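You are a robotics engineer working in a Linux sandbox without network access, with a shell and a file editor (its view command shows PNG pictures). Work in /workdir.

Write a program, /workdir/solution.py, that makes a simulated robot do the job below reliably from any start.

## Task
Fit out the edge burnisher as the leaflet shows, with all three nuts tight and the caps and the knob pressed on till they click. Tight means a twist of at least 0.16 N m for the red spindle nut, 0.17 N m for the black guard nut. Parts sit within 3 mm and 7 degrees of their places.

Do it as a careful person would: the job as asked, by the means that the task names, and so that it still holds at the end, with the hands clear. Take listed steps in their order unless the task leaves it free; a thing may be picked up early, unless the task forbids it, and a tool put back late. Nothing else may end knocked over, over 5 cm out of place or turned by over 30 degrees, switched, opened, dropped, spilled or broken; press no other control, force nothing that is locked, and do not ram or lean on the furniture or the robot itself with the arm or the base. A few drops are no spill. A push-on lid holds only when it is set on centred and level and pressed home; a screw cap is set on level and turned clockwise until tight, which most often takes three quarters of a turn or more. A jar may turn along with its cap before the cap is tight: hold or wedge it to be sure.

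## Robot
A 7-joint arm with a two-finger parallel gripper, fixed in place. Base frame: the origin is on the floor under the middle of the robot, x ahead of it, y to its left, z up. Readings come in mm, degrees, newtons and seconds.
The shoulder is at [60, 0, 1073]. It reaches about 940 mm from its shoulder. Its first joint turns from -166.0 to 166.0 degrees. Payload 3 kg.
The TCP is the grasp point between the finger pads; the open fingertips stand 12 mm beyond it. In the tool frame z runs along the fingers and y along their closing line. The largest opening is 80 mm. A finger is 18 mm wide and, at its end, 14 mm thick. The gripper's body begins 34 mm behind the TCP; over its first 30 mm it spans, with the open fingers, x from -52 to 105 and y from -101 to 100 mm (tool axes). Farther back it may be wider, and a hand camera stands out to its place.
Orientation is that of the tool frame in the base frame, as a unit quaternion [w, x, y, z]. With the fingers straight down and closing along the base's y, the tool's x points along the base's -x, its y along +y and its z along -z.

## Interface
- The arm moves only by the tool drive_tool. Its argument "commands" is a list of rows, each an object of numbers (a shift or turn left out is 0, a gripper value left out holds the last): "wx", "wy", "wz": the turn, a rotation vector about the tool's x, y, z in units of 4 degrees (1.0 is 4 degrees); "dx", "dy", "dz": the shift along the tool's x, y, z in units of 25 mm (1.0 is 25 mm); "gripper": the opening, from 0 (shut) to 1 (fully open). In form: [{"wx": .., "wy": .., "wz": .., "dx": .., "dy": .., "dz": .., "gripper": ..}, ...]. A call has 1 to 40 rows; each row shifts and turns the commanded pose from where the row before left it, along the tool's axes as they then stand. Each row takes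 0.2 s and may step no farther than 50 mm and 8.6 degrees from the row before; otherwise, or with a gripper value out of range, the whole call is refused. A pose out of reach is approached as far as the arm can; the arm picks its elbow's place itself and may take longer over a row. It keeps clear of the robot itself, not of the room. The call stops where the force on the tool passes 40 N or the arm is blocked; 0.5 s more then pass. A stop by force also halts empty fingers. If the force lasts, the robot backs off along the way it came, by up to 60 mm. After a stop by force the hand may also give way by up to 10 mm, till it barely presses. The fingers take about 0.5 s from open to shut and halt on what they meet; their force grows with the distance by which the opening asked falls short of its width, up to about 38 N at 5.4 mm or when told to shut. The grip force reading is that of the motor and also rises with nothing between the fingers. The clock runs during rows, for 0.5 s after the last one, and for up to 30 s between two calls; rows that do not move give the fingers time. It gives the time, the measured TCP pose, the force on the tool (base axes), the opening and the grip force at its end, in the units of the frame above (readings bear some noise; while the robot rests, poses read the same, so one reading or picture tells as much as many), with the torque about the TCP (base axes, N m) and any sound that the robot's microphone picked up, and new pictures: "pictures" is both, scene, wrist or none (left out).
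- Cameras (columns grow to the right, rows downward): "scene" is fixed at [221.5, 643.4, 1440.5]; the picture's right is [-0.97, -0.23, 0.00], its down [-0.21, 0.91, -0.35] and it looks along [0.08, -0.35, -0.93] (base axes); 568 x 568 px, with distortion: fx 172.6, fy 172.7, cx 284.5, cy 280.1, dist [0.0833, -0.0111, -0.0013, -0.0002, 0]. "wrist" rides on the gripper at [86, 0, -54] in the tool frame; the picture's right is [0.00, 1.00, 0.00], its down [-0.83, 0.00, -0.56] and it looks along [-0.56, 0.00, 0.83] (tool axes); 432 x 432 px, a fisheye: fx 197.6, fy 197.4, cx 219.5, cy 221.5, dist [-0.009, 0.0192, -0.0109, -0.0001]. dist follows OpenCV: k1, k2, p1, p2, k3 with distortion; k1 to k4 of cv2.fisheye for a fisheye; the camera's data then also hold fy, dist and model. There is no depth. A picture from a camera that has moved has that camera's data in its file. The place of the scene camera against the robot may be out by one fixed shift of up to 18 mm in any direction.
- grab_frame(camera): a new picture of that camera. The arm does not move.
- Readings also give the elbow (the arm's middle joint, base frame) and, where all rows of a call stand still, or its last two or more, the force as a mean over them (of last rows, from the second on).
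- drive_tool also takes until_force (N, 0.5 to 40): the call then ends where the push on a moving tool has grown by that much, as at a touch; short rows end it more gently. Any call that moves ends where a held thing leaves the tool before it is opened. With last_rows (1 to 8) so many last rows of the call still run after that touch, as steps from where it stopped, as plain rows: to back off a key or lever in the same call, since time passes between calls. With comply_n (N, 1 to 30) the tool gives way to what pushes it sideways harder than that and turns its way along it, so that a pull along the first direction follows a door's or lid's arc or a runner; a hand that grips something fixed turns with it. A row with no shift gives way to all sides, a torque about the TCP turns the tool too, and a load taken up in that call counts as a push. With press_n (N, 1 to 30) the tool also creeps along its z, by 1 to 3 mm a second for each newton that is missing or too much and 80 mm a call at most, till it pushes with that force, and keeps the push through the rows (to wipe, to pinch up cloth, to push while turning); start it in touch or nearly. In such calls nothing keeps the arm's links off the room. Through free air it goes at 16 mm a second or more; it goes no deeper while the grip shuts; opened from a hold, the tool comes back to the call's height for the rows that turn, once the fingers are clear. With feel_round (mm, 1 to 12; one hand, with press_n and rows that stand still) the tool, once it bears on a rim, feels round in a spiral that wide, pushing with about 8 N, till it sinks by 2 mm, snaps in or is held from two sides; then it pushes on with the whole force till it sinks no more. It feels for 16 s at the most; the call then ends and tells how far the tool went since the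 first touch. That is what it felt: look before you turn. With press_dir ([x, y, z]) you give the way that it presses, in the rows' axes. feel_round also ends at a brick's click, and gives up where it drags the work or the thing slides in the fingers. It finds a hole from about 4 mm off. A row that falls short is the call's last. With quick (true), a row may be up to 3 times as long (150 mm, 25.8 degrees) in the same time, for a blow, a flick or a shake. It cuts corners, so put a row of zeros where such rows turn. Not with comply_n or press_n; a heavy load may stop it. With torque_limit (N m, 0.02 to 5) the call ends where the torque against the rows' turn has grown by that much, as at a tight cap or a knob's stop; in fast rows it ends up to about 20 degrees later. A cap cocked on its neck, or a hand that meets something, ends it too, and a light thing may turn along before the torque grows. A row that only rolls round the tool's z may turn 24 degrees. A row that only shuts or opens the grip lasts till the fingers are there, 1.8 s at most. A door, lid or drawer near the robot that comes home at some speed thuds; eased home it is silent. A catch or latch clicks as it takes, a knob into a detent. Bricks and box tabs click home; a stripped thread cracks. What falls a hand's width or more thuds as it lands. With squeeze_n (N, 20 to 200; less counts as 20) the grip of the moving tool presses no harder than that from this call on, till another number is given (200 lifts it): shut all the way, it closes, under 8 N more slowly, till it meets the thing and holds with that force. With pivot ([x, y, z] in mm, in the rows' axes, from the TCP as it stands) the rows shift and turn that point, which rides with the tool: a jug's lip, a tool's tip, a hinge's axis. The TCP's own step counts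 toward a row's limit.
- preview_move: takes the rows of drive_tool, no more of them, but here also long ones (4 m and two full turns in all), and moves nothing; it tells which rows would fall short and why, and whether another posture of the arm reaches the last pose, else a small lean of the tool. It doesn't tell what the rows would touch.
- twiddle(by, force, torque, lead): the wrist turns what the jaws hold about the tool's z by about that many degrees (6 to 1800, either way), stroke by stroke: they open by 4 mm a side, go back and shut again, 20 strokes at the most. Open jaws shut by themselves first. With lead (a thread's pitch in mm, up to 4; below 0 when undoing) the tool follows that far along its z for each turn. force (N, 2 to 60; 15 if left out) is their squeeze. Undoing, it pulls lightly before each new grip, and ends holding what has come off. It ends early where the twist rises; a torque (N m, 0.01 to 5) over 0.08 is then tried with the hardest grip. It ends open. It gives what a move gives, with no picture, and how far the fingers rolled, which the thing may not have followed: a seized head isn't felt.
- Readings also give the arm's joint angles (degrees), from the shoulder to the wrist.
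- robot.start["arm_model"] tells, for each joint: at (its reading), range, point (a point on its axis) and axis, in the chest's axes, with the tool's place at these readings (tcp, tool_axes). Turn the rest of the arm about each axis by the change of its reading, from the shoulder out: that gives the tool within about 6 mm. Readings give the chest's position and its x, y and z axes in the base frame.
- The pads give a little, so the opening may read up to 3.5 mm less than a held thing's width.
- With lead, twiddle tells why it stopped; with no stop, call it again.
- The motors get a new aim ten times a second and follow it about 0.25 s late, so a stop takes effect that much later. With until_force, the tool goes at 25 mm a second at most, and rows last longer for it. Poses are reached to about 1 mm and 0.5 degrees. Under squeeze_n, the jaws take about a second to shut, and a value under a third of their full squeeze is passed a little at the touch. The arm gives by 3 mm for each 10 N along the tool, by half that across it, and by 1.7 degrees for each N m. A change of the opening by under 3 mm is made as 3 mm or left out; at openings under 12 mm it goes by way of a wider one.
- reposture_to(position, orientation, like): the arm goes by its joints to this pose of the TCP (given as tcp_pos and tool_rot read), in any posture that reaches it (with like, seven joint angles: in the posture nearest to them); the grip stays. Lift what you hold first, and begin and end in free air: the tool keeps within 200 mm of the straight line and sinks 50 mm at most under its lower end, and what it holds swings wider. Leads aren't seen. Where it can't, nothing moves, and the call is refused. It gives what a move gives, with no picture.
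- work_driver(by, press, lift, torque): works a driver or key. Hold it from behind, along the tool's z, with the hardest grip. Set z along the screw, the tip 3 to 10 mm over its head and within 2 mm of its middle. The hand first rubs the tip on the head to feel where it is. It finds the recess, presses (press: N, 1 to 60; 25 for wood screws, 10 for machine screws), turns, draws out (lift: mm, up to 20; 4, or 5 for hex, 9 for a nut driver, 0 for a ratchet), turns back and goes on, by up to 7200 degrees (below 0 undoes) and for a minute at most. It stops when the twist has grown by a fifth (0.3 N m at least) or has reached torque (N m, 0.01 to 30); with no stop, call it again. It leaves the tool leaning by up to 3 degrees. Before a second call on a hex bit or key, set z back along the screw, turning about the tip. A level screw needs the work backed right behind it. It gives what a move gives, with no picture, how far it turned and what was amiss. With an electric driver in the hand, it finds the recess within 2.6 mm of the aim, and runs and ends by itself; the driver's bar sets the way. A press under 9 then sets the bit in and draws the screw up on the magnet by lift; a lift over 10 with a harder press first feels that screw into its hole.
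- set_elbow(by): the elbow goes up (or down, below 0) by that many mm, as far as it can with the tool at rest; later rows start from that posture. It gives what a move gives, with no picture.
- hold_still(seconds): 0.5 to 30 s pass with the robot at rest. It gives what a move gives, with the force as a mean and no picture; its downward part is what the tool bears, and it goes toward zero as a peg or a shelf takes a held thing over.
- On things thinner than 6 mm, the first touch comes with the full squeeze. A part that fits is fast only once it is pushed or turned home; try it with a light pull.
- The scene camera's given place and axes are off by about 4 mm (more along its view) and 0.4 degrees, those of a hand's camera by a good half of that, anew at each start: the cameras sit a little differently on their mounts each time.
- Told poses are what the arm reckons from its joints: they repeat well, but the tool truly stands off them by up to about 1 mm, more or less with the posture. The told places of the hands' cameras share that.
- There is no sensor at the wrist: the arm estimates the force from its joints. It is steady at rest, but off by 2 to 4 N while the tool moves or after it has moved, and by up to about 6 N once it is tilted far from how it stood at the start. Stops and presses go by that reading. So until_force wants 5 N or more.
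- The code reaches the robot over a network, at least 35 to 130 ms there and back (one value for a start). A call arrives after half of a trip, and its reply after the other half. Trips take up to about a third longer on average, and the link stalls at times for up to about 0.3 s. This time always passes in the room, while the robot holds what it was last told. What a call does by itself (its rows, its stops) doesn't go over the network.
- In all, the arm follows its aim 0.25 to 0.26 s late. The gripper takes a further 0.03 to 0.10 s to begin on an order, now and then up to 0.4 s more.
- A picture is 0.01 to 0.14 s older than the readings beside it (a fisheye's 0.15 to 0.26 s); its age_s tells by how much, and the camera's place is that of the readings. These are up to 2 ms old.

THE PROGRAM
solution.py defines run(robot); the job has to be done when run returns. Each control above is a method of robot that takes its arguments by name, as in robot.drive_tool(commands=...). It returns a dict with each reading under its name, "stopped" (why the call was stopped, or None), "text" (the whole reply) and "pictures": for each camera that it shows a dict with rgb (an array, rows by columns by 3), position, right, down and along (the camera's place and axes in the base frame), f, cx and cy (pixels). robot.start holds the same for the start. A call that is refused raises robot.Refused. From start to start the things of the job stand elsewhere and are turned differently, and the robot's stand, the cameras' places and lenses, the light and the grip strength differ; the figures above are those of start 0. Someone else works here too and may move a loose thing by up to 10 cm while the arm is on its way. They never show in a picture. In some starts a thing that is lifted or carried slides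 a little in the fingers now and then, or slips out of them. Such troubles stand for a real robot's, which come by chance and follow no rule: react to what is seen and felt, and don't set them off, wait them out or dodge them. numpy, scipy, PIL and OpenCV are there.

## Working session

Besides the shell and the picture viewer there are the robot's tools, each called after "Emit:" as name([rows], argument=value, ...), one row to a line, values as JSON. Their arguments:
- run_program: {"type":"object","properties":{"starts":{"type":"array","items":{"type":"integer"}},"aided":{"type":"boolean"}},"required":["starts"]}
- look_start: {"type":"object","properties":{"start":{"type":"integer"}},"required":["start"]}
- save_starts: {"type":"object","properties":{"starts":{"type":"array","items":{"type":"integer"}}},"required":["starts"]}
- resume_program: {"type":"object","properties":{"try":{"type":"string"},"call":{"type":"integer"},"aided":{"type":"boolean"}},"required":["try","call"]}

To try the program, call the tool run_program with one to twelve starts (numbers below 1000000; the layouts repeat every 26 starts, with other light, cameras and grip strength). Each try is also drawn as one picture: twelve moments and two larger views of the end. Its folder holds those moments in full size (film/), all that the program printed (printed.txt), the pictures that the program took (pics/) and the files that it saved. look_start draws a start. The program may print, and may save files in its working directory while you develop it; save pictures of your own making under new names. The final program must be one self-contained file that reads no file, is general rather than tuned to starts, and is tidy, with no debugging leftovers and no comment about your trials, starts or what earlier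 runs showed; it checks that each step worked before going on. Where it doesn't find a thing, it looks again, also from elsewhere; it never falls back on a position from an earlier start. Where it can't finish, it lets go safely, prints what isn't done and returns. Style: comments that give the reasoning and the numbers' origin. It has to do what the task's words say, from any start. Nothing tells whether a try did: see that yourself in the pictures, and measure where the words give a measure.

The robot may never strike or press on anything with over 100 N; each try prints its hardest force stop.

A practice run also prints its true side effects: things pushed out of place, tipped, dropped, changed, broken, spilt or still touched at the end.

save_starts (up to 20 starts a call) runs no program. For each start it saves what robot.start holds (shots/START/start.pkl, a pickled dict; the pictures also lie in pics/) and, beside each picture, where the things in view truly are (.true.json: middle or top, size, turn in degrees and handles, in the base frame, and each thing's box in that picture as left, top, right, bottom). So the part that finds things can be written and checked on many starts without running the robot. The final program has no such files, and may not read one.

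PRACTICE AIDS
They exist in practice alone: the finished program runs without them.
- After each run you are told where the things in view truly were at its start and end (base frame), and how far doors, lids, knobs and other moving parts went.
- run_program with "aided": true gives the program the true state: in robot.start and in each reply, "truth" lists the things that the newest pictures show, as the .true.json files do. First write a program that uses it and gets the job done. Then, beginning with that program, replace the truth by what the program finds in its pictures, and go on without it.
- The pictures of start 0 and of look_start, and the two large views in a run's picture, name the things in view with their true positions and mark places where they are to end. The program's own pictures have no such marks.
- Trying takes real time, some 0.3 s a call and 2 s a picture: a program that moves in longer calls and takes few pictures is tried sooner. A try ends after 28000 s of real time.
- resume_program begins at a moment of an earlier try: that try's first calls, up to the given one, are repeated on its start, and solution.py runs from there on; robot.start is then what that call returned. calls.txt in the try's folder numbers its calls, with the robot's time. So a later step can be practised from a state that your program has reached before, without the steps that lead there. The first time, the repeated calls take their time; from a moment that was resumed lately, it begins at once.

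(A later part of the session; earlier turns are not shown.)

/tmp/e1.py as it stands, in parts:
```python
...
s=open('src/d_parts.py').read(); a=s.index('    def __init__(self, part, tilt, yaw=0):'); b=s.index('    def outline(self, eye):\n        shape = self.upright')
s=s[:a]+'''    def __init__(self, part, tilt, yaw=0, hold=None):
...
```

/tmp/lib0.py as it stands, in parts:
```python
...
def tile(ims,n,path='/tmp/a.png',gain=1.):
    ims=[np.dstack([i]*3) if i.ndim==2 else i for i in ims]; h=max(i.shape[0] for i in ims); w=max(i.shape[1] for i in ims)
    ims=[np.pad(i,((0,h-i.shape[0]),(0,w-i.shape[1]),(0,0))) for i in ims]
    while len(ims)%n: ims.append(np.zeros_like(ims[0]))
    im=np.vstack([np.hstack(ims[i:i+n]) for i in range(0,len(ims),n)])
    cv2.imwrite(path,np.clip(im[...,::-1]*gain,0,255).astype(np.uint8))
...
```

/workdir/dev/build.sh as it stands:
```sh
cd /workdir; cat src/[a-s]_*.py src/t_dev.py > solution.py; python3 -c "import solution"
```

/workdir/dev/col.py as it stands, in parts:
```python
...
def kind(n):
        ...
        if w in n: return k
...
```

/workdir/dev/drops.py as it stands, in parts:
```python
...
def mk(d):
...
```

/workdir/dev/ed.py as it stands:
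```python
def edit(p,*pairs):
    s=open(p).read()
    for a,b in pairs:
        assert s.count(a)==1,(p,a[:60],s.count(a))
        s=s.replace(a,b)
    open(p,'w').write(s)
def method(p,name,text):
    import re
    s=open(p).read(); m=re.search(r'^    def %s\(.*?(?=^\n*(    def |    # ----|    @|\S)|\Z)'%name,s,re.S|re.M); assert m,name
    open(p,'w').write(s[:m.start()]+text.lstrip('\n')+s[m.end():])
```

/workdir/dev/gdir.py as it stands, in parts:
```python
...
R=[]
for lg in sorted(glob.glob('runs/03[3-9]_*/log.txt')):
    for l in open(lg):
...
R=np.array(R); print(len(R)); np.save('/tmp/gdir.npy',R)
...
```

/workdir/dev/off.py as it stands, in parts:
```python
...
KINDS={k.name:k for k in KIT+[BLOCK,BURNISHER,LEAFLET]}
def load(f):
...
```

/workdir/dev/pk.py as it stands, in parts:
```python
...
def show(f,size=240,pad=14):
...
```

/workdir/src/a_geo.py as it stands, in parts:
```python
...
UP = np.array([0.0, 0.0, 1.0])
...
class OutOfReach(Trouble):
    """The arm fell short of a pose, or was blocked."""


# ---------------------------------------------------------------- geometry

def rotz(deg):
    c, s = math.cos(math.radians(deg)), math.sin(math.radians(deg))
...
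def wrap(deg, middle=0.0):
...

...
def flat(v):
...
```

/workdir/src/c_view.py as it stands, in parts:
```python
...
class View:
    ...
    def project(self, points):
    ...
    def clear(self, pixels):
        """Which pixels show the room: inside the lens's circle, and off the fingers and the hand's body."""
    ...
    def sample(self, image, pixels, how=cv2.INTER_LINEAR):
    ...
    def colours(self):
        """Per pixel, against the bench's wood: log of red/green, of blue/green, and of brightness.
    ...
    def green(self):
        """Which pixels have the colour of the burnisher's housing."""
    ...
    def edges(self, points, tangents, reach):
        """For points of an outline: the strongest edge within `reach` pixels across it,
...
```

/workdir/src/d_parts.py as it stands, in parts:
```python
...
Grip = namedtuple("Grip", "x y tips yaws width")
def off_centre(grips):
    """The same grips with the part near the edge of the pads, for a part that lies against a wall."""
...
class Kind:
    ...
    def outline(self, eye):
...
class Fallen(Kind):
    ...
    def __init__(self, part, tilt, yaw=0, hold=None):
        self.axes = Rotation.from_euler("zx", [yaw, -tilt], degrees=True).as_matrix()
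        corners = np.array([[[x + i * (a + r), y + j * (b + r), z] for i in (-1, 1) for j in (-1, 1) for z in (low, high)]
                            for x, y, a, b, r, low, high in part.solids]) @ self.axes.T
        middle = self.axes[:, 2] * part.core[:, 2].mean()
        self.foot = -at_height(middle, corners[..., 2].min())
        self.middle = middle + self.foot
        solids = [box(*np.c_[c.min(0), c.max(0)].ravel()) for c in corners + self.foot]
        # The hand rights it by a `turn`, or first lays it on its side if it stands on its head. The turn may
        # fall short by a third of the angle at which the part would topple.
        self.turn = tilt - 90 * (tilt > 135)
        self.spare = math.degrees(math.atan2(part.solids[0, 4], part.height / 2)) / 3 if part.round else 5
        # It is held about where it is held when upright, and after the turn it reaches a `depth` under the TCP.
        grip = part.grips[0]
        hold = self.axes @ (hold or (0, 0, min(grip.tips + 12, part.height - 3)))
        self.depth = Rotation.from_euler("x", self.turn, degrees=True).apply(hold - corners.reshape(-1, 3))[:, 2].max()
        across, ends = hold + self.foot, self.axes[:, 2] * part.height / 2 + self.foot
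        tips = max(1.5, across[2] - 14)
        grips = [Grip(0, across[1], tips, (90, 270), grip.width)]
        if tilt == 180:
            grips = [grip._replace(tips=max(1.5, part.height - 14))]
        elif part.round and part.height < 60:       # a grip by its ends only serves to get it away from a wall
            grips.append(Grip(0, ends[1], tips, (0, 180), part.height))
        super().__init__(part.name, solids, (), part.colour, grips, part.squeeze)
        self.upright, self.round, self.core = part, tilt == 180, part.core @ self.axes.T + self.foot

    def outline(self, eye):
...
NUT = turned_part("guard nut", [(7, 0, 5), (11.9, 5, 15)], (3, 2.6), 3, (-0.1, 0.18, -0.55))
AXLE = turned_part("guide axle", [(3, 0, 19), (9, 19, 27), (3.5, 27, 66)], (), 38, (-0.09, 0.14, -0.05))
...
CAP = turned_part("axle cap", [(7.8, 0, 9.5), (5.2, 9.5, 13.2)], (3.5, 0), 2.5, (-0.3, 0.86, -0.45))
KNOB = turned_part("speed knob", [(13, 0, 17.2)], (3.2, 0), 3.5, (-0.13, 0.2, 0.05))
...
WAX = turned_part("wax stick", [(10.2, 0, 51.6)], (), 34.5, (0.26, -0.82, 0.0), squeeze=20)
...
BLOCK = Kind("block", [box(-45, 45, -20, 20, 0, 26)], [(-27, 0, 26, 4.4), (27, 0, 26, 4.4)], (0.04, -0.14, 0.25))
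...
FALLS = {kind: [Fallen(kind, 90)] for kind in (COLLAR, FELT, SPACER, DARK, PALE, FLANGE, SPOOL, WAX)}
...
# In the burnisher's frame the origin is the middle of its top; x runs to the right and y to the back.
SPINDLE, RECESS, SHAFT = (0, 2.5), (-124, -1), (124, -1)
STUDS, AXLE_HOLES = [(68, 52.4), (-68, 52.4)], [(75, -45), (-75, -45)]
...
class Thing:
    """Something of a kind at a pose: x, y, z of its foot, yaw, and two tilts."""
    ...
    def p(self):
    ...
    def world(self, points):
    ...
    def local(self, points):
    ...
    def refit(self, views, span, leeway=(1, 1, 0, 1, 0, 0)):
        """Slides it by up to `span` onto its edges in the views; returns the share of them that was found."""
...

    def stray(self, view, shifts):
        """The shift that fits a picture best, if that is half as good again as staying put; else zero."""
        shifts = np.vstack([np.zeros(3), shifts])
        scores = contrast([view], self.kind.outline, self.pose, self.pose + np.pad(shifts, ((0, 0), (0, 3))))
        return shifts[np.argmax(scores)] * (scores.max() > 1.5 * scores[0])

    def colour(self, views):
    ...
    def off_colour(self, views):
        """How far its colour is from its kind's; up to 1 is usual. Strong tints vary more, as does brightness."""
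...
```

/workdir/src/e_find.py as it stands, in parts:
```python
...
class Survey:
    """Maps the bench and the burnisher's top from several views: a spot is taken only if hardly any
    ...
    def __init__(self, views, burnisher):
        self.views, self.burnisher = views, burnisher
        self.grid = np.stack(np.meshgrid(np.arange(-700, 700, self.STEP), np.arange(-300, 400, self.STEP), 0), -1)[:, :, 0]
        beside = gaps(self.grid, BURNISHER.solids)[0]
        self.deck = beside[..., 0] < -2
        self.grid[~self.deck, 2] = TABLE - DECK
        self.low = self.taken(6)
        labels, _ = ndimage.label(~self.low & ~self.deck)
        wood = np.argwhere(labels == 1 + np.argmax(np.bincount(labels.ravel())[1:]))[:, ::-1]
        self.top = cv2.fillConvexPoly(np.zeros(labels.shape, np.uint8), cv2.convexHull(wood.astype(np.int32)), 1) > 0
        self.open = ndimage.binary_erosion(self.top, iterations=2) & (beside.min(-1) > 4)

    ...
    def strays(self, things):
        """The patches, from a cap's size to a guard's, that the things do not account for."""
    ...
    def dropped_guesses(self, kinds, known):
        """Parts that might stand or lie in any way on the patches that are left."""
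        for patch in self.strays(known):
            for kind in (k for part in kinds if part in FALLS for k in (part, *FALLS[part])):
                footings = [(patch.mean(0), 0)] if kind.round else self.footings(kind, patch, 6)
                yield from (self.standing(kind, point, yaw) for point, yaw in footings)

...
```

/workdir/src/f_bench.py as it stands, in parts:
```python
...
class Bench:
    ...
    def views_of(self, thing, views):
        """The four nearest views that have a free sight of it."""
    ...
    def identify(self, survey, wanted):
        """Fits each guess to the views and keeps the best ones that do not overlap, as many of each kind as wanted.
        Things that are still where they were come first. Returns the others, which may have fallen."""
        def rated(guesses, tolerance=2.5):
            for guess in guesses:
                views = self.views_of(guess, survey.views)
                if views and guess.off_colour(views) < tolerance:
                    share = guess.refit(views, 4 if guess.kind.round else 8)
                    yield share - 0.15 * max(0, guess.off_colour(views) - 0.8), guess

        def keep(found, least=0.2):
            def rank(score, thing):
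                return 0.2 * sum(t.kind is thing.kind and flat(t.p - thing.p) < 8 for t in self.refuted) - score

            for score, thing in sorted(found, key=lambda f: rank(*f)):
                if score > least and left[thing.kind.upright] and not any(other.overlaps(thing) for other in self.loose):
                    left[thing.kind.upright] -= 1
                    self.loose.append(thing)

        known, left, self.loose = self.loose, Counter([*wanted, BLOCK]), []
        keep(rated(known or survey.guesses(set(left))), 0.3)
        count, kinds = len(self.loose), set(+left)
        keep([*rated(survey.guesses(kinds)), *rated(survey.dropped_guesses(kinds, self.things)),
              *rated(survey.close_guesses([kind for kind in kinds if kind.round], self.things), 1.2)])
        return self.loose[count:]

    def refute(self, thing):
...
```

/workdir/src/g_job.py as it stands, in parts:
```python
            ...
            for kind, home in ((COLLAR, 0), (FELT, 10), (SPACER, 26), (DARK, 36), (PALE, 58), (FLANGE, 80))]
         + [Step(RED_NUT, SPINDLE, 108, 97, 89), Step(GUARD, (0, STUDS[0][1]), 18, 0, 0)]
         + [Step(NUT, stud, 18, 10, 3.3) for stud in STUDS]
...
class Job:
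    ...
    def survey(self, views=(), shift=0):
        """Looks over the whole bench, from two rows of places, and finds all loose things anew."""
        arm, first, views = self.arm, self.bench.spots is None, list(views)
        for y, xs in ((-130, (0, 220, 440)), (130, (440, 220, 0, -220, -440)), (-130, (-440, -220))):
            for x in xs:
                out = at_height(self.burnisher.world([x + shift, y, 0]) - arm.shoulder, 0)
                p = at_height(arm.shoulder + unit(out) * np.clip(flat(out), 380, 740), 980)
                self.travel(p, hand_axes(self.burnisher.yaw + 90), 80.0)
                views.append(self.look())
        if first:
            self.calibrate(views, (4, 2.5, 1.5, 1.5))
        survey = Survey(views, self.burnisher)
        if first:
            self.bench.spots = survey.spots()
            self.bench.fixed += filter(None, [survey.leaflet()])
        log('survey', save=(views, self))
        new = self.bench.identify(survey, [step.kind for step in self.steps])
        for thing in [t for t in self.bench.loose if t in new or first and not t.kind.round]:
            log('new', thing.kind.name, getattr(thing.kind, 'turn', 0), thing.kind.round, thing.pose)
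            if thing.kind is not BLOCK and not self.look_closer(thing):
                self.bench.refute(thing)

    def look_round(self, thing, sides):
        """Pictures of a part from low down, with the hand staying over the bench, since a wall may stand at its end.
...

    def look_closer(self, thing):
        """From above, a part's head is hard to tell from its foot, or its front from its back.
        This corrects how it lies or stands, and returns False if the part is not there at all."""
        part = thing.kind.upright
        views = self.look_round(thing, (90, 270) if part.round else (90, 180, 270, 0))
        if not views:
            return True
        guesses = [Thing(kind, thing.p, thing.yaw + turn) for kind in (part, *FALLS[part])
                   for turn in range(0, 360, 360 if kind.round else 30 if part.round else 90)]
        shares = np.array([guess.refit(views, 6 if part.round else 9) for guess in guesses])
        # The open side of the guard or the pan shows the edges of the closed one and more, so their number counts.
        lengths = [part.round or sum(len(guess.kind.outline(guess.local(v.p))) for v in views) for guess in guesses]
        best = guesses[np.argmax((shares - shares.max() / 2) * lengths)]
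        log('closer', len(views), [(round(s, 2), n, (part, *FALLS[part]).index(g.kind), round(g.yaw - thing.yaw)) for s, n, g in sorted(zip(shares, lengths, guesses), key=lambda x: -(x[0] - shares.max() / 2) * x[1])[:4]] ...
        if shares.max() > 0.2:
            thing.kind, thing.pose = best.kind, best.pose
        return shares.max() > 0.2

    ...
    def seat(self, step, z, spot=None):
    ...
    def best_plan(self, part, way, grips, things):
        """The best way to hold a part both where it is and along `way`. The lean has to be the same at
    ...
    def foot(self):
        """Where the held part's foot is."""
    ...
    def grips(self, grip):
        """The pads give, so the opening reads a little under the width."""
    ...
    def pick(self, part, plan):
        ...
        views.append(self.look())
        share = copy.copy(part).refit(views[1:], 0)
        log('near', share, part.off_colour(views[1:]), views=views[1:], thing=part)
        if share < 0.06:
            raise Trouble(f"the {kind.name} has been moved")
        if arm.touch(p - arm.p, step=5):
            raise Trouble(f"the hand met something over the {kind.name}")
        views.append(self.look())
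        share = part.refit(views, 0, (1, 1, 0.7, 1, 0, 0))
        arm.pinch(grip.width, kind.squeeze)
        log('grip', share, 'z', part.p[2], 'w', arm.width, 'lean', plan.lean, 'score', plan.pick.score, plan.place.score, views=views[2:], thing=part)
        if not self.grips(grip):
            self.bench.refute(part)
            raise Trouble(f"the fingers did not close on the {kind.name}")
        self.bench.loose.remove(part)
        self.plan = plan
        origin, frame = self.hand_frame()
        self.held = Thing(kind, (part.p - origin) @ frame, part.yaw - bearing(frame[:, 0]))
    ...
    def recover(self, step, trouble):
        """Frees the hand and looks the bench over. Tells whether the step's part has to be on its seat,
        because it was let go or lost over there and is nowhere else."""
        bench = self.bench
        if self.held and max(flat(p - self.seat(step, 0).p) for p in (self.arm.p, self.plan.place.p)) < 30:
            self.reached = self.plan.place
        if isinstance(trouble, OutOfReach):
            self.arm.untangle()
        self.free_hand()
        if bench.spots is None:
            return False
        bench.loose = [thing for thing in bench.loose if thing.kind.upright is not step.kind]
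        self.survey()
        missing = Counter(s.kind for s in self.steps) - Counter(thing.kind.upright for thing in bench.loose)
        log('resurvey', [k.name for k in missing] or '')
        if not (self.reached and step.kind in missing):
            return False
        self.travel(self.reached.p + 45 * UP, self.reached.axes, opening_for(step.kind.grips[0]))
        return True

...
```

```bash
cd /workdir && for s in 41 56 57 58 59 60; do echo "-- $s"; grep -E "DROPPED|TROUBLE| new |force" runs/043_start$s/log.txt | sed 's/ at \[.*//; s/[()]//g; s/ 0 0\]/]/; s/^[0-9]* //' | grep -v -E "for a test|new block|TEXT" | tail -n +3 | cut -c1-100 | awk '{k=$2 $3 $4 $5 $6; c[k]++; if (c[k]<=2) print}' | tr '\n' '|' | sed 's/  */ /g'; echo; done
```

```text
-- 41
c184 DROPPED felt wheel [-60.79 5.6]|c216 new felt wheel 0 True [385.7 472.42 800 -45.01]|c306 DROPPED dark wheel [-98.24 -23.4]|c342 new dark wheel 0 True [338.92 477.51 800 -45.01]|c409 DROPPED top flange [6.62 54.22]|c441 new top flange 0 True [467.72 459.84 800 -45.01]|c573 DROPPED guard nut [98.92 -9.22]|c609 new guard nut 0 True [487.94 349.08 800 -45.01]|c619 new guard nut 0 True [694.67 143.42 740 -45.01]|c973 DROPPED guide axle [-89.37 -20.29]|c1007 new guide axle 0 True [753.45 -206.42 740 -45.01]|c1022 TROUBLE guide axle: the guide axle is not seen on its seat|c1058 new guide axle 98 False [355.6 521.6 800 -26.38]|c1131 DROPPED guide spool [108.02 -21.14]|c1167 new guide spool 0 True [485.02 332.37 800 -45.01]|c1175 new guide spool 0 True [512.85 523.14 740 -45.01]|c1213 DROPPED guide spool [-14.64 -38.89]|c1318 DROPPED axle cap [110.58 1.1]|c1352 new axle cap 0 True [580.1 99.47 740 -45.01]|c1362 new axle cap 0 True [503.23 347.43 800 -45.01]|c1535 DROPPED wax socket [-49.27 -6.95]|c1567 new wax socket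 0 True [386.97 455.42 800 -45.01]|
-- 56
c219 DROPPED spacer [79.75 -30.47]|c253 new spacer 0 True [565.85 24.89 800 -89.85]|c322 DROPPED pale wheel [61.9 -32.17]|c356 new pale wheel 0 True [569.24 39.19 800 -89.85]|c444 DROPPED spindle nut [24.55 48.13]|c478 new spindle nut 0 True [649.2 77.64 800 -89.85]|c713 DROPPED guard nut [-122.65 16.13]|c749 new guard nut 45 False [720.61 -557.32 740 187]|c754 TROUBLE guard nut: the hand cannot get at the guard nut|c786 new guard nut 90 False [384.58 -568.67 740 -86.81]|c806 TROUBLE guard nut: the fingers did not close on the guard nut|c840 new guard nut 90 True [600.41 224.98 800 -89.85]|c848 TROUBLE guard nut: the hand cannot get at the guard nut|c882 new guard nut 90 False [684.17 -6.9 740 86.5]|c922 new guard nut 45 False [881.89 -557.69 740 195.94]|
-- 57
c72 new guide axle 98 False [812.61 -207.11 740 134.94]|c146 DROPPED drive collar [55.07 -15.52]|c178 new drive collar 90 False [814.93 -202.28 740 137.06]|c188 new guide axle 0 True [620.58 497.36 740 -45.03]|c191 new wax socket 0 True [333.14 565.44 740 -45.03]|c206 TROUBLE drive collar: the drive collar is not seen on its seat|c238 new drive collar 0 True [522.24 374.12 800 -45.03]|c244 new wax socket 0 True [333.95 566.11 740 -45.03]|c252 new guide axle 0 True [816.79 -200.99 740 -45.03]|c366 TROUBLE dark wheel: the hand met something over the dark wheel|c402 new dark wheel 0 True [554.09 543.24 740 -45.03]|c438 DROPPED dark wheel [-79.93 -40.7]|c472 new dark wheel 0 True [408.27 453.48 800 -45.03]|c538 DROPPED pale wheel [111.97 -51.13]|c570 new pale wheel 0 True [536.38 309.11 800 -45.03]|c900 DROPPED guard nut [-135 34.84]|c932 new guard nut 0 True [423.93 544.78 800 -45.03]|c1102 DROPPED guide axle [84.4 -56]|c1174 TROUBLE guide axle: the hand cannot get at the guide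 axle|c1208 new guide axle 98 False [482.94 363.39 800 39.79]|c1216 TROUBLE guide axle: the hand cannot get at the guide axle|c1442 new speed knob 90 False [818.91 -210.97 740 136.51]|c1492 new speed knob 0 True [679.23 -6.24 740 -45.03]|
-- 58
c207 DROPPED felt wheel [32.14 -43.83]|c241 new felt wheel 0 True [345.71 442.65 800 -45.01]|c375 DROPPED top flange [80.98 30.03]|c407 new top flange 0 True [436.34 459.55 800 -45.01]|c873 DROPPED guide spool [101.93 -28.74]|c907 new guide spool 0 True [28.89 593.75 740 -45.01]|c915 new guide spool 0 True [406.31 403.1 800 -45.01]|c1112 DROPPED speed knob [135 -56]|c1146 new speed knob 90 False [679.26 -139.19 740 135.02]|c1175 TROUBLE speed knob: the speed knob does not click|c1209 new speed knob 90 False [678.97 -139.07 740 136.72]|c1241 TROUBLE speed knob: the speed knob does not click|c1449 new speed knob 0 True [673.4 -138.67 740 -45.01]|c1524 STOPPED drive_tool stopped in row 2: the force on the tool passed its limit at 40 N the readi|c1524 TROUBLE speed knob: stopped in row 2: the force on the tool passed its limit at 40 N the read|
-- 59
c68 new guide axle 0 True [600.25 223.69 747 -45.05]|c133 DROPPED drive collar [63.21 -17.3]|c171 new drive collar 0 True [493.49 402.23 800 -45.05]|c216 DROPPED felt wheel [-8.41 56]|c248 new felt wheel 0 True [494.76 505.13 800 -45.05]|c293 TROUBLE spacer: the fingers did not close on the spacer|c325 new spacer 0 True [193.97 489.67 740 -45.05]|c404 DROPPED pale wheel [37.44 -43.28]|c436 new pale wheel 0 True [456.63 401.62 800 -45.05]|c518 DROPPED spindle nut [11.43 -47.58]|c550 new spindle nut 0 True [435.05 418.78 800 -45.05]|c1225 DROPPED wax stick [-73.17 3.29]|c1257 new wax stick 0 True [412.32 513.82 800 -45.05]|
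-- 60
c134 TROUBLE dust pan: the pan does not go in|c173 new dust pan 87 False [304.1 629.5 740 135.07]|c231 TROUBLE drive collar: stopped in row 3: the held thing left the tool|c266 new dark wheel 0 True [85.24 601.92 740 -45.03]|c276 new drive collar 0 True [56.99 486.23 740 -45.03]|c474 TROUBLE spindle nut: stopped in row 3: the held thing left the tool|c509 new spindle nut 0 True [234.23 410.17 740 -45.03]|c924 DROPPED guide axle [62.3 -56]|c960 new guide axle 0 True [788.76 263.73 740 -45.03]|c965 new guide axle 98 False [780.68 -242.18 740 133.53]|c980 TROUBLE guide axle: the guide axle is not seen on its seat|c1012 new guide axle 0 True [788.81 263.56 740 -45.03]|c1015 new guide axle 98 False [438.53 345.52 800 33.84]|c1045 TROUBLE guide axle: the hand cannot get at the guide axle|c1089 TROUBLE guide axle: the hand cannot get at the guide axle|
```

```bash
cd /workdir && grep -B9 "pan does not go in" runs/043_start60/log.txt | cut -c1-150; grep -c "pan does not go" runs/03[3-9]_*/log.txt | grep -v ":0"; grep -B4 "met something over the dark" runs/043_start57/log.txt | cut -c1-220; cat runs/043_*/log.txt | grep -c OFFCENTRE; sed -i "s#runs/03\[3-9\]_#runs/0[34][3-9]_#" dev/gdir.py; cat >> dev/gdir.py <<'EOF'
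for lam in (.2,.25,.3,.35):
    D=(R[...,0]-lam)*R[...,1]-(R[...,2]-lam)*R[...,3]; print('sum',lam,np.sort(D.sum(1))[:8],'look+grip',np.sort(D[:,[0,2]].sum(1))[:6])
print(R[np.argsort(D.sum(1))[:4]].reshape(4,-1))
EOF
dev/py dev/gdir.py
```

```text
227 c111  set True [150.01 446.72 740.34]
234 c116 p007 look dust pan share 0.60 colour 0.23 moved [-0.71 0.51 0 0.04 0 0] ERR [-0.6 -0.1 0]
239 c120 p008 near 0.62 0.44 ERR [-0.6 -0.1 0]
245 c123 p009 grip 0.57 z 739.99 w 23.50 lean 0 score 18.50 16.24 ERR [-0.4 0 -0]
246 c125  NEW grey dust pan [378 308 944] [80 103 34] tcp [407 630 788]
250 c126  NEW grey dust pan [370 299 771] [80 103 34] tcp [347 278 953]
253 c127 p010 check 0.06  moved [-0.03 0 -0.09 0 0 -0.05] w 23.50 ERR [0.6 0.9 4.4]
253 c127  deck [0 0 0] 0.00
260 c133  slid True [0.25 -121.43 -52.68] F [-1 -0.8 -0.1]
260 c134  TROUBLE dust pan: the pan does not go in at [339.55 268.97 771.82] [44.99 -0.1] [51.5 17.3 -5 155.9 10.2 6.8 -8.3]
runs/036_start27/log.txt:1
runs/039_start42/log.txt:1
runs/039_start44/log.txt:5
runs/039_start54/log.txt:1
707 c358 p036 height 0.00 0.48 0.43 ERR [-0.4 -0 0.1]
707 c358  == dark wheel
713 c361 p037 look dark wheel share 0.44 colour 0.64 moved [-0.83 -0.39 0 0 0 0] ERR [-2 -1.5 0]
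717 c365 p038 near 0.52 0.80 ERR [-2 -1.5 0]
720 c366  TROUBLE dark wheel: the hand met something over the dark wheel at [552.98 542.48 775] [45.08 11.93] [49.6 65.1 -3.5 57.3 3.6 69.4 1]
40
WRONG runs/039_start41/log.txt
WRONG runs/043_start41/log.txt
WRONG runs/043_start56/log.txt
57
0 share [-0.    0.    0.02  0.02  0.02  0.04]
   lam 0.15 [-0.22  0.82  1.66  7.12  7.33  7.84  7.9   7.94]
   lam 0.25 [ 2.18  3.22  3.66  9.44  9.52  9.7   9.93 10.24]
   lam 0.35 [ 4.58  5.62  5.66  7.1   8.72  9.65 10.94 11.59]
1 share [-0.03  0.06  0.07  0.08  0.1   0.1 ]
   lam 0.15 [-4.54 11.85 12.12 13.97 14.77 16.21 16.22 16.56]
   lam 0.25 [-3.34 13.77 13.95 14.12 14.22 16.17 16.36 16.62]
   lam 0.35 [-2.14 12.22 12.77 14.62 16.05 16.12 16.16 17.3 ]
2 share [0.02 0.05 0.05 0.06 0.06 0.06]
   lam 0.15 [3.5  5.36 5.97 6.47 8.63 8.8  8.88 8.95]
   lam 0.25 [5.3  5.96 7.07 7.47 8.63 8.9  8.97 9.88]
   lam 0.35 [ 6.56  7.1   7.27  8.17  8.47  8.63  9.   10.05]
sum 0.2 [ 1.44 27.25 33.97 37.83 39.04 40.86 42.17 43.96] look+grip [ 5.38 14.35 18.9  20.47 20.94 21.3 ]
sum 0.25 [ 4.14 29.35 36.32 38.99 40.46 40.83 42.26 44.92] look+grip [ 7.48 15.4  20.15 20.89 22.32 23.05]
sum 0.3 [ 6.84 31.45 38.67 38.94 40.06 40.56 43.83 45.87] look+grip [ 9.58 16.45 20.84 21.4  22.67 24.17]
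sum 0.35 [ 9.54 33.55 38.86 38.89 39.66 41.02 45.07 46.83] look+grip [11.68 17.5  20.47 20.79 22.65 22.7 ]
[[  0.15 158.     0.15 182.     0.07 164.     0.1  176.     0.11 156.     0.09 174.  ]
 [  0.66 160.     0.57 175.     0.44 158.     0.34 179.     0.41 148.     0.37 154.  ]
 [  0.42 119.     0.26 112.     0.42 115.     0.3  105.     0.4   92.     0.31  75.  ]
 [  0.71 116.     0.61 114.     0.77 112.     0.61 112.     0.65 104.     0.56 105.  ]]
```

```bash
cd /workdir && cat > /tmp/e6.py <<'EOF'
exec(open('dev/ed.py').read())
edit('src/a_geo.py',('''or was blocked."""
''','''or was blocked."""


class Misjudged(Trouble):
    """From close up, a part turned out to stand another way round."""
'''))
edit('src/d_parts.py',('''    def stray(self, view, shifts):''','''    def best_reading(self, views, span):
        """Tries all the ways that the part may stand or lie here. Returns the best, and its share of edges."""
        part = self.kind.upright
        guesses = [Thing(kind, self.p, self.yaw + turn) for kind in (part, *FALLS[part])
                   for turn in range(0, 360, 360 if kind.round else 30 if part.round else 90)]
        shares = np.array([guess.refit(views, span) for guess in guesses])
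        # The open side of the guard or the pan shows the edges of the closed one and more, so their number counts.
        lengths = [1 if part.round else sum(v.clear(v.project(g.world(g.kind.outline(g.local(v.p))[:, :3]))).sum() for v in views)
                   for g in guesses]
        best = np.argmax((shares - 0.55 * shares.max()) * lengths)
        log('reading', len(views), [(round(s, 2), n, (part, *FALLS[part]).index(g.kind), round(g.yaw - self.yaw)) for s, n, g in sorted(zip(shares, lengths, guesses), key=lambda x: -(x[0] - shares.max() * 0.55) * x[1])[:3]].__repr__().replace('np.float64', '').replace('np.int64', ''))
        return guesses[best], shares[best]

    def stray(self, view, shifts):'''),
('''        elif part.round and part.height < 60:       # a grip by its ends only serves to get it away from a wall
            grips.append(Grip(0, ends[1], tips, (0, 180), part.height))
''','''        elif part.round:        # grips by its ends, or across any tier, only serve to get it out of a tight spot
            grips.append(Grip(0, ends[1], tips, (0, 180), part.height))
            grips += [Grip(0, self.axes[1, 2] * (low + high) / 2 + self.foot[1], tips, (90, 270), 2 * radius)
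                      for *_, radius, low, high in part.solids if radius == part.radius or high - low > 18]
'''))
method('src/g_job.py','look_closer','''
    def look_closer(self, thing):
        """From above, a part's head is hard to tell from its foot. This corrects how it lies or stands,
        and returns False if the part is not there at all."""
        small = thing.kind.upright.round
        views = self.look_round(thing, (90, 270) if small else (90, 180, 270, 0))
        best, share = thing.best_reading(views, 6 if small else 9) if views else (thing, 1)
        log('closer', share, views=views, thing=best)
        if share > 0.2:
            thing.kind, thing.pose = best.kind, best.pose
        return share > 0.2
''')
edit('src/g_job.py',('''        new = self.bench.identify(survey, [step.kind for step in self.steps])
        for thing in [t for t in self.bench.loose if t in new or first and not t.kind.round]:
            log('new', thing.kind.name, getattr(thing.kind, 'turn', 0), thing.kind.round, thing.pose)
            if thing.kind is not BLOCK and not self.look_closer(thing):
                self.bench.refute(thing)
''','''        for _ in range(3):      # a false find may have taken the place of the true one
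            new = self.bench.identify(survey, [step.kind for step in self.steps])
            for thing in new: log('new', thing.kind.name, getattr(thing.kind, 'turn', 0), thing.kind.round, thing.pose)
            false = [thing for thing in new if thing.kind is not BLOCK and not self.look_closer(thing)]
            for thing in false:
                self.bench.refute(thing)
            if not false:
                break
'''),
('''        share = part.refit(views, 0, (1, 1, 0.7, 1, 0, 0))
''','''        if not kind.upright.round:
            best, _ = part.best_reading(views, 3)
            if best.kind is not kind or abs(wrap(best.yaw - part.yaw)) > 45:
                part.kind, part.pose = best.kind, best.pose
                raise Misjudged(f"the {kind.name} stands another way round")
        share = part.refit(views, 0, (1, 1, 0.7, 1, 0, 0))
'''),
('''        if bench.spots is None:
            return False
''','''        if bench.spots is None or isinstance(trouble, Misjudged):
            return False
'''))
edit('src/f_bench.py',('''*rated(survey.dropped_guesses(kinds, self.things)),''','''*rated(survey.dropped_guesses(kinds if known else (), self.things)),'''))
edit('src/e_find.py',('np.arange(-700, 700, self.STEP)','np.arange(-640, 641, self.STEP)'))
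EOF
python3 /tmp/e6.py; sh dev/build.sh; cat > dev/reading.py <<'EOF'
exec(open('dev/off.py').read())
OUT=[]
def log(*a,**k): OUT.append(a[2])
for lg in sorted(glob.glob('runs/03[4569]_*/log.txt')+glob.glob('runs/04*/log.txt'))[int(sys.argv[1])::2]:
    for l in open(lg):
        if ' look guard share' in l or ' look dust pan' in l:
            n=int(l.split()[2][1:])
            try: D=[pickle.load(open(lg[:-7]+f'p{n+i:03d}.pkl','rb')) for i in range(3)]
            except FileNotFoundError: continue
            if D[2]['tag']!='grip': continue
            k=KINDS[D[0]['kind']]; t=Thing(k,D[0]['pose'][:3],D[0]['pose'][3]); best,s=t.best_reading([mk(d) for d in D],3)
            r=eval(OUT[-1]); m=max(x[0] for x in r); sc=[(x[0]-.55*m)*x[1] for x in r]
            print(f'{sc[1]/sc[0]:.2f}',lg[5:16],n,k.name,'CHANGED'*(best.kind is not k or bool(abs(wrap(best.yaw-t.yaw))>45)),r[:2],flush=True)
EOF
(dev/py dev/reading.py 0 > /tmp/r0.txt & dev/py dev/reading.py 1 > /tmp/r1.txt; wait); cat /tmp/r[01].txt | wc -l; grep -h CHANGED /tmp/r[01].txt; cat /tmp/r[01].txt | grep -v CHANGED | sort -rn | head -14
```

```text
94
0.96 039_start44 12 dust pan CHANGED [(0.52, 160, 2, 180), (0.43, 249, 0, 0)]
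0.65 039_start44 16 dust pan CHANGED [(0.5, 162, 2, 180), (0.37, 250, 0, 0)]
0.54 039_start44 20 dust pan CHANGED [(0.55, 164, 2, 180), (0.39, 251, 0, 0)]
0.75 039_start44 24 dust pan CHANGED [(0.52, 162, 2, 180), (0.4, 250, 0, 0)]
0.65 039_start44 28 dust pan CHANGED [(0.5, 164, 2, 180), (0.37, 252, 0, 0)]
0.78 039_start44 32 dust pan CHANGED [(0.54, 160, 2, 180), (0.42, 248, 0, 0)]
0.36 040_start44 2 dust pan CHANGED [(0.58, 162, 2, 180), (0.38, 251, 0, 0)]
0.13 040_start44 7 dust pan CHANGED [(0.51, 206, 2, 0), (0.3, 306, 0, 180)]
0.73 043_start56 65 guard CHANGED [(0.48, 470, 0, 180), (0.42, 476, 0, 0)]
0.68 039_start41 47 guard CHANGED [(0.69, 493, 0, 180), (0.62, 432, 0, 0)]
0.59 041_start44 1 dust pan CHANGED [(0.56, 209, 2, 0), (0.41, 307, 0, 180)]
0.58 041_start44 5 dust pan CHANGED [(0.55, 169, 1, -1), (0.41, 226, 1, 179)]
0.35 041_start44 8 dust pan CHANGED [(0.35, 387, 1, 0), (0.28, 241, 1, 181)]
0.55 043_start41 67 guard CHANGED [(0.65, 492, 0, 180), (0.54, 432, 0, 0)]
0.97 041_start44 12 dust pan  [(0.65, 241, 0, 0), (0.76, 158, 2, 180)]
0.73 036_start39 59 guard  [(0.65, 333, 0, 0), (0.57, 333, 0, 180)]
0.73 036_start30 42 guard  [(0.53, 494, 0, 0), (0.49, 434, 0, 180)]
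0.70 039_start39 51 guard  [(0.55, 437, 0, 0), (0.46, 480, 0, 180)]
0.67 036_start39 56 guard  [(0.7, 339, 0, 0), (0.6, 331, 0, 179)]
0.63 039_start43 45 guard  [(0.44, 515, 0, 0), (0.38, 464, 0, 180)]
0.62 036_start28 3 dust pan  [(0.53, 311, 0, 0), (0.55, 176, 2, 180)]
0.61 043_start57 2 dust pan  [(0.39, 252, 0, 0), (0.38, 164, 2, 180)]
0.60 036_start39 62 guard  [(0.62, 437, 0, 0), (0.49, 495, 0, 180)]
0.59 039_start39 48 guard  [(0.69, 344, 0, 0), (0.57, 329, 0, 179)]
0.58 039_start27 42 guard  [(0.54, 481, 0, 0), (0.44, 474, 0, 180)]
0.58 036_start27 46 guard  [(0.59, 479, 0, 0), (0.48, 476, 0, 180)]
0.57 039_start55 52 guard  [(0.44, 451, 0, 0), (0.34, 515, 0, 180)]
0.57 039_start53 42 guard  [(0.56, 491, 0, 0), (0.47, 438, 0, 180)]
```

```bash
cd /workdir && cat > /tmp/e7.py <<'EOF'
exec(open('dev/ed.py').read())
method('src/d_parts.py','best_reading','''
    def in_sight(self, views):
        """How many points of its outline the views show."""
        return sum(v.clear(v.project(self.world(self.kind.outline(self.local(v.p))[:, :3]))).sum() for v in views)

    def best_reading(self, views, span):
        """Tries all the ways that the part may stand or lie here. Returns the best, and its share of edges."""
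        part = self.kind.upright
        guesses = [Thing(kind, self.p, self.yaw + turn) for kind in (part, *FALLS[part])
                   for turn in range(0, 360, 360 if kind.round else 30 if part.round else 90)]
        scores = shares = np.array([guess.refit(views, span) for guess in guesses])
        if not part.round:
            # An open side shows the edges of a closed one and more, so their number counts. In doubt it is upright.
            scores = (shares - 0.55 * shares.max()) * [g.in_sight(views) * (1.2 if g.kind is part else 1) for g in guesses]
        log('reading', len(views), [(round(s, 2), round(n), (part, *FALLS[part]).index(g.kind), round(g.yaw - self.yaw)) for s, n, g in sorted(zip(shares, scores, guesses), key=lambda x: -x[1])[:3]].__repr__().replace('np.float64', '').replace('np.int64', ''))
        return guesses[np.argmax(scores)], shares[np.argmax(scores)]
''')
EOF
python3 /tmp/e7.py; sh dev/build.sh; cat > /tmp/v.py <<'EOF'
exec(open('dev/off.py').read())
import time
for f in ('043_start58/s1146','043_start57/s1208','043_start57/s0178','043_start60/s0960','043_start41/s1007','043_start56/s0749'):
    job,V,d,w=load(f'runs/{f}.pkl'); B=job.bench; b=job.burnisher; t0=time.time(); S=Survey(V,b)
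    for t in B.identify(S,[s.kind for s in job.steps]):
        print(f,t.kind.name,getattr(t.kind,'turn',0),b.local(t.p),round(t.yaw-b.yaw),[round(job.best_plan(t,[],g,B.fixed).score) for g in (t.kind.grips,off_centre(t.kind.grips))])
    print('   missing',[k.name for k in Counter(s.kind for s in job.steps)-Counter(t.kind.upright for t in B.loose)],round(time.time()-t0))
print([(f.name,[(round(g.y),g.width) for g in f.grips]) for k in (AXLE,NUT,WAX,CAP) for f in FALLS[k]].__repr__().replace('np.float64',''))
EOF
dev/py /tmp/v.py
```

```text
043_start58/s1146 speed knob 90 [110.4  84.5 -60. ] 353 [-1, -1]
   missing [] 19
043_start57/s1208 guide axle 98 [ 34.9 -51.9   0. ] 85 [5, 5]
   missing [] 58
043_start57/s0178 drive collar 0 [ 55.1 -16.8   0. ] 0 [7, 8]
043_start57/s0178 guide axle 0 [ 37.4 140.1 -60. ] 0 [18, 18]
043_start57/s0178 wax socket 0 [-214.   -15.1  -60. ] 0 [18, 18]
   missing [] 103
043_start60/s0960 guide axle 0 [321.1 143.2 -60. ] 0 [18, 18]
043_start60/s0960 guide axle 0 [107.5 206.2 -60. ] 0 [5, 9]
   missing [] 43
043_start41/s1007 guide axle 0 [-95.  222.4 -60. ] 0 [9, 12]
   missing [] 40
043_start56/s0749 guard nut 90 [-123.1   -0.5    0. ] 0 [8, 8]
   missing [] 19
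[('guide axle', [(20, 7.0), (3, (66.0)), (-20, (6.0)), (-6, (18.0)), (17, (7.0))]), ('guard nut', [(2, 23.8), (-1, (15.0)), (1, (23.8))]), ('guard nut', [(3, 23.8), (-2, (15.0)), (1, (23.8))]), ('guard nut', [(0, 23.8)]), ('wax stick', [(21, 20.4), (1, (51.6)), (1, (20.4))]), ('axle cap', [(5, 15.6), (2, (13.2)), (0, (15.6))]), ('axle cap', [(0, 15.6)])]
```

```bash
cd /workdir && cat > /tmp/v.py <<'EOF'
exec(open('dev/off.py').read())
for f,k in (('043_start58/s1146',KNOB),('043_start60/s0960',AXLE),('043_start41/s1007',AXLE)):
    job,V,d,w=load(f'runs/{f}.pkl'); B=job.bench; b=job.burnisher; S=Survey(V,b); print(f,b.local(B.fixed[1].p),[(p.mean(0),len(p)*4) for p in S.strays(B.things)]); R=[]
    for src,G in (('g',S.guesses({k})),('d',S.dropped_guesses({k},B.things))):
      for g in G:
        vs=B.views_of(g,V)
        if vs: c0=g.off_colour(vs); s=g.refit(vs,4 if g.kind.round else 8); c=g.off_colour(vs); R.append((round(s-.15*max(0,c-.8),2),round(s,2),round(c0,1),round(c,1),src,getattr(g.kind,'turn',0),str(b.local(g.p)),str(g.colour(vs).round(2).tolist())[:60]))
    for r in sorted(R,reverse=True)[:5]+[r for r in sorted(R,reverse=True) if r[6].endswith(' 0. ]')][:2]: print('  ',*r[:7])
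EOF
dev/py /tmp/v.py
```

```text
043_start58/s1146 [-58.9 223.  -60. ] [(array([137. , -54.9,   0. ]), 548), (array([-82.4,  79.3, -60. ]), 848), (array([ 23.2,  79.4, -60. ]), 776), (array([116.,  78., -60.]), 164), (array([-582.8,  244.9,  -60. ]), 2144), (array([594.3, 350.3, -60. ]), 2344), (array([-390.2,  362.1,  -60. ]), 2316), (array([-289. ,  374.4,  -60. ]), 868)]
   0.3 0.49 1.7 2.0 d 90 [110.4  84.5 -60. ]
   0.29 0.29 0.2 0.2 d 0 [138.1 -55.6   0. ]
   0.23 0.39 2.5 1.9 d 90 [ 23.4  64.7 -60. ]
   0.23 0.23 0.2 0.1 d 90 [138.1 -55.6   0. ]
   0.21 0.4 1.8 2.1 d 90 [111.1  84.6 -60. ]
   0.29 0.29 0.2 0.2 d 0 [138.1 -55.6   0. ]
   0.23 0.23 0.2 0.1 d 90 [138.1 -55.6   0. ]
043_start60/s0960 [121.3 204.  -60. ] [(array([-102.4,   78.1,  -60. ]), 392), (array([-17.4,  78.1, -60. ]), 576), (array([ 53.3,  78.1, -60. ]), 200), (array([115.8,  78.1, -60. ]), 168), (array([581.6, 312.4, -60. ]), 3876), (array([-583.2,  316.7,  -60. ]), 3932)]
   0.49 0.49 0.5 0.5 g 0 [321.1 143.2 -60. ]
   0.22 0.25 1.2 1.0 g 0 [ 304.  -163.6  -60. ]
   0.22 0.25 1.1 1.0 g 0 [ 304.  -163.5  -60. ]
   0.21 0.26 1.1 1.1 g 0 [ 62.2 162.1 -60. ]
   0.2 0.25 1.1 1.1 g 0 [  8.7 -86.4 -60. ]
043_start41/s1007 [-76.9 225.  -60. ] [(array([-84.3,  79.1, -60. ]), 848), (array([ 31.8,  79.6, -60. ]), 684), (array([110.,  78., -60.]), 92), (array([208. , 156.8, -60. ]), 132), (array([-580.8,  295.3,  -60. ]), 3004), (array([587.3, 322.6, -60. ]), 4192), (array([-312.9,  390. ,  -60. ]), 240)]
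   0.23 0.24 0.8 0.8 g 0 [ 162.  -154.4  -60. ]
   0.22 0.24 0.8 0.9 g 0 [ -6.8 130.1 -60. ]
   0.22 0.23 1.1 0.9 g 0 [ 161.7 -161.8  -60. ]
   0.21 0.27 1.1 1.2 g 0 [ -8.5 -86.1 -60. ]
   0.21 0.23 0.8 0.9 g 0 [ -6.9 130.5 -60. ]
```

```bash
cd /workdir && cat > /tmp/v.py <<'EOF'
exec(open('dev/off.py').read())
ims=[]
for f in ('043_start60/s0960','043_start41/s1007','043_start58/s1146'):
    job,V,d,w=load(f'runs/{f}.pkl'); b=job.burnisher; S=Survey(V,b); G=S.grid[105:195,235:405]; P=b.world(G+6*UP)
    v=V[0]; ims.append(v.sample(v.rgb,v.project(P))); ims.append(np.uint8(S.low[105:195,235:405])*160)
    for th in (0.75,):
        for v in V:
            red=v.colours[...,0]; m=np.median(red[v.green]) if v.green.any() else -1; v.green=v.green&(red<th*m); print(round(float(m),2),end=' ')
        ims.append(np.uint8(Survey(V,b).low[105:195,235:405])*160)
    print()
tile([cv2.resize(i[::-1],None,fx=2.4,fy=2.4,interpolation=0) for i in ims],3,gain=1.3)
EOF
dev/py /tmp/v.py
```

```text
-0.34 -0.34 -0.33 -0.35 -0.32 -0.3 -0.3 -0.32 -0.32 -0.35 
-0.34 -0.34 -0.32 -0.34 -0.31 -0.29 -0.29 -0.32 -0.31 -0.34 
-0.34 -0.34 -0.33 -0.34 -0.31 -0.3 -0.31 -0.32 -0.31 -0.34 
```

View /tmp/a.png

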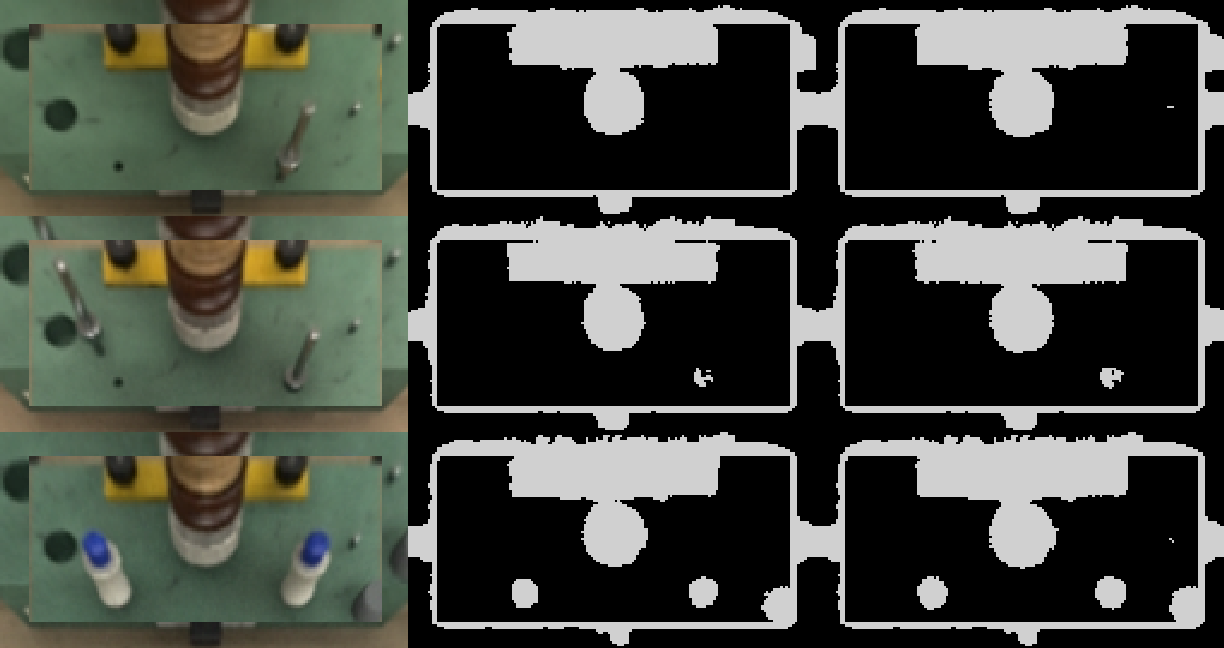

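```bash
cd /workdir && cat > /tmp/e8.py <<'EOF'
exec(open('dev/ed.py').read())
edit('src/e_find.py',('''on the patches that are left."""
        for patch in self.strays(known):
''','''on the patches that are left, other than on a seat."""
        for patch in self.strays(known):
            if any(flat(patch.mean(0)[:2] - seat) < 8 for seat in (SPINDLE, RECESS, SHAFT, GUARD_SEAT, *STUDS, *AXLE_HOLES)):
                continue
'''))
edit('src/d_parts.py',('SPINDLE, RECESS, SHAFT = (0, 2.5), (-124, -1), (124, -1)','SPINDLE, RECESS, SHAFT, GUARD_SEAT = (0, 2.5), (-124, -1), (124, -1), (0, 52.4)'))
edit('src/g_job.py',('(0, STUDS[0][1])','GUARD_SEAT'))
EOF
python3 /tmp/e8.py; sh dev/build.sh; df -h /workdir | tail -1
```

```text
/dev/vda        252G  7.4G   74G  10% /
```

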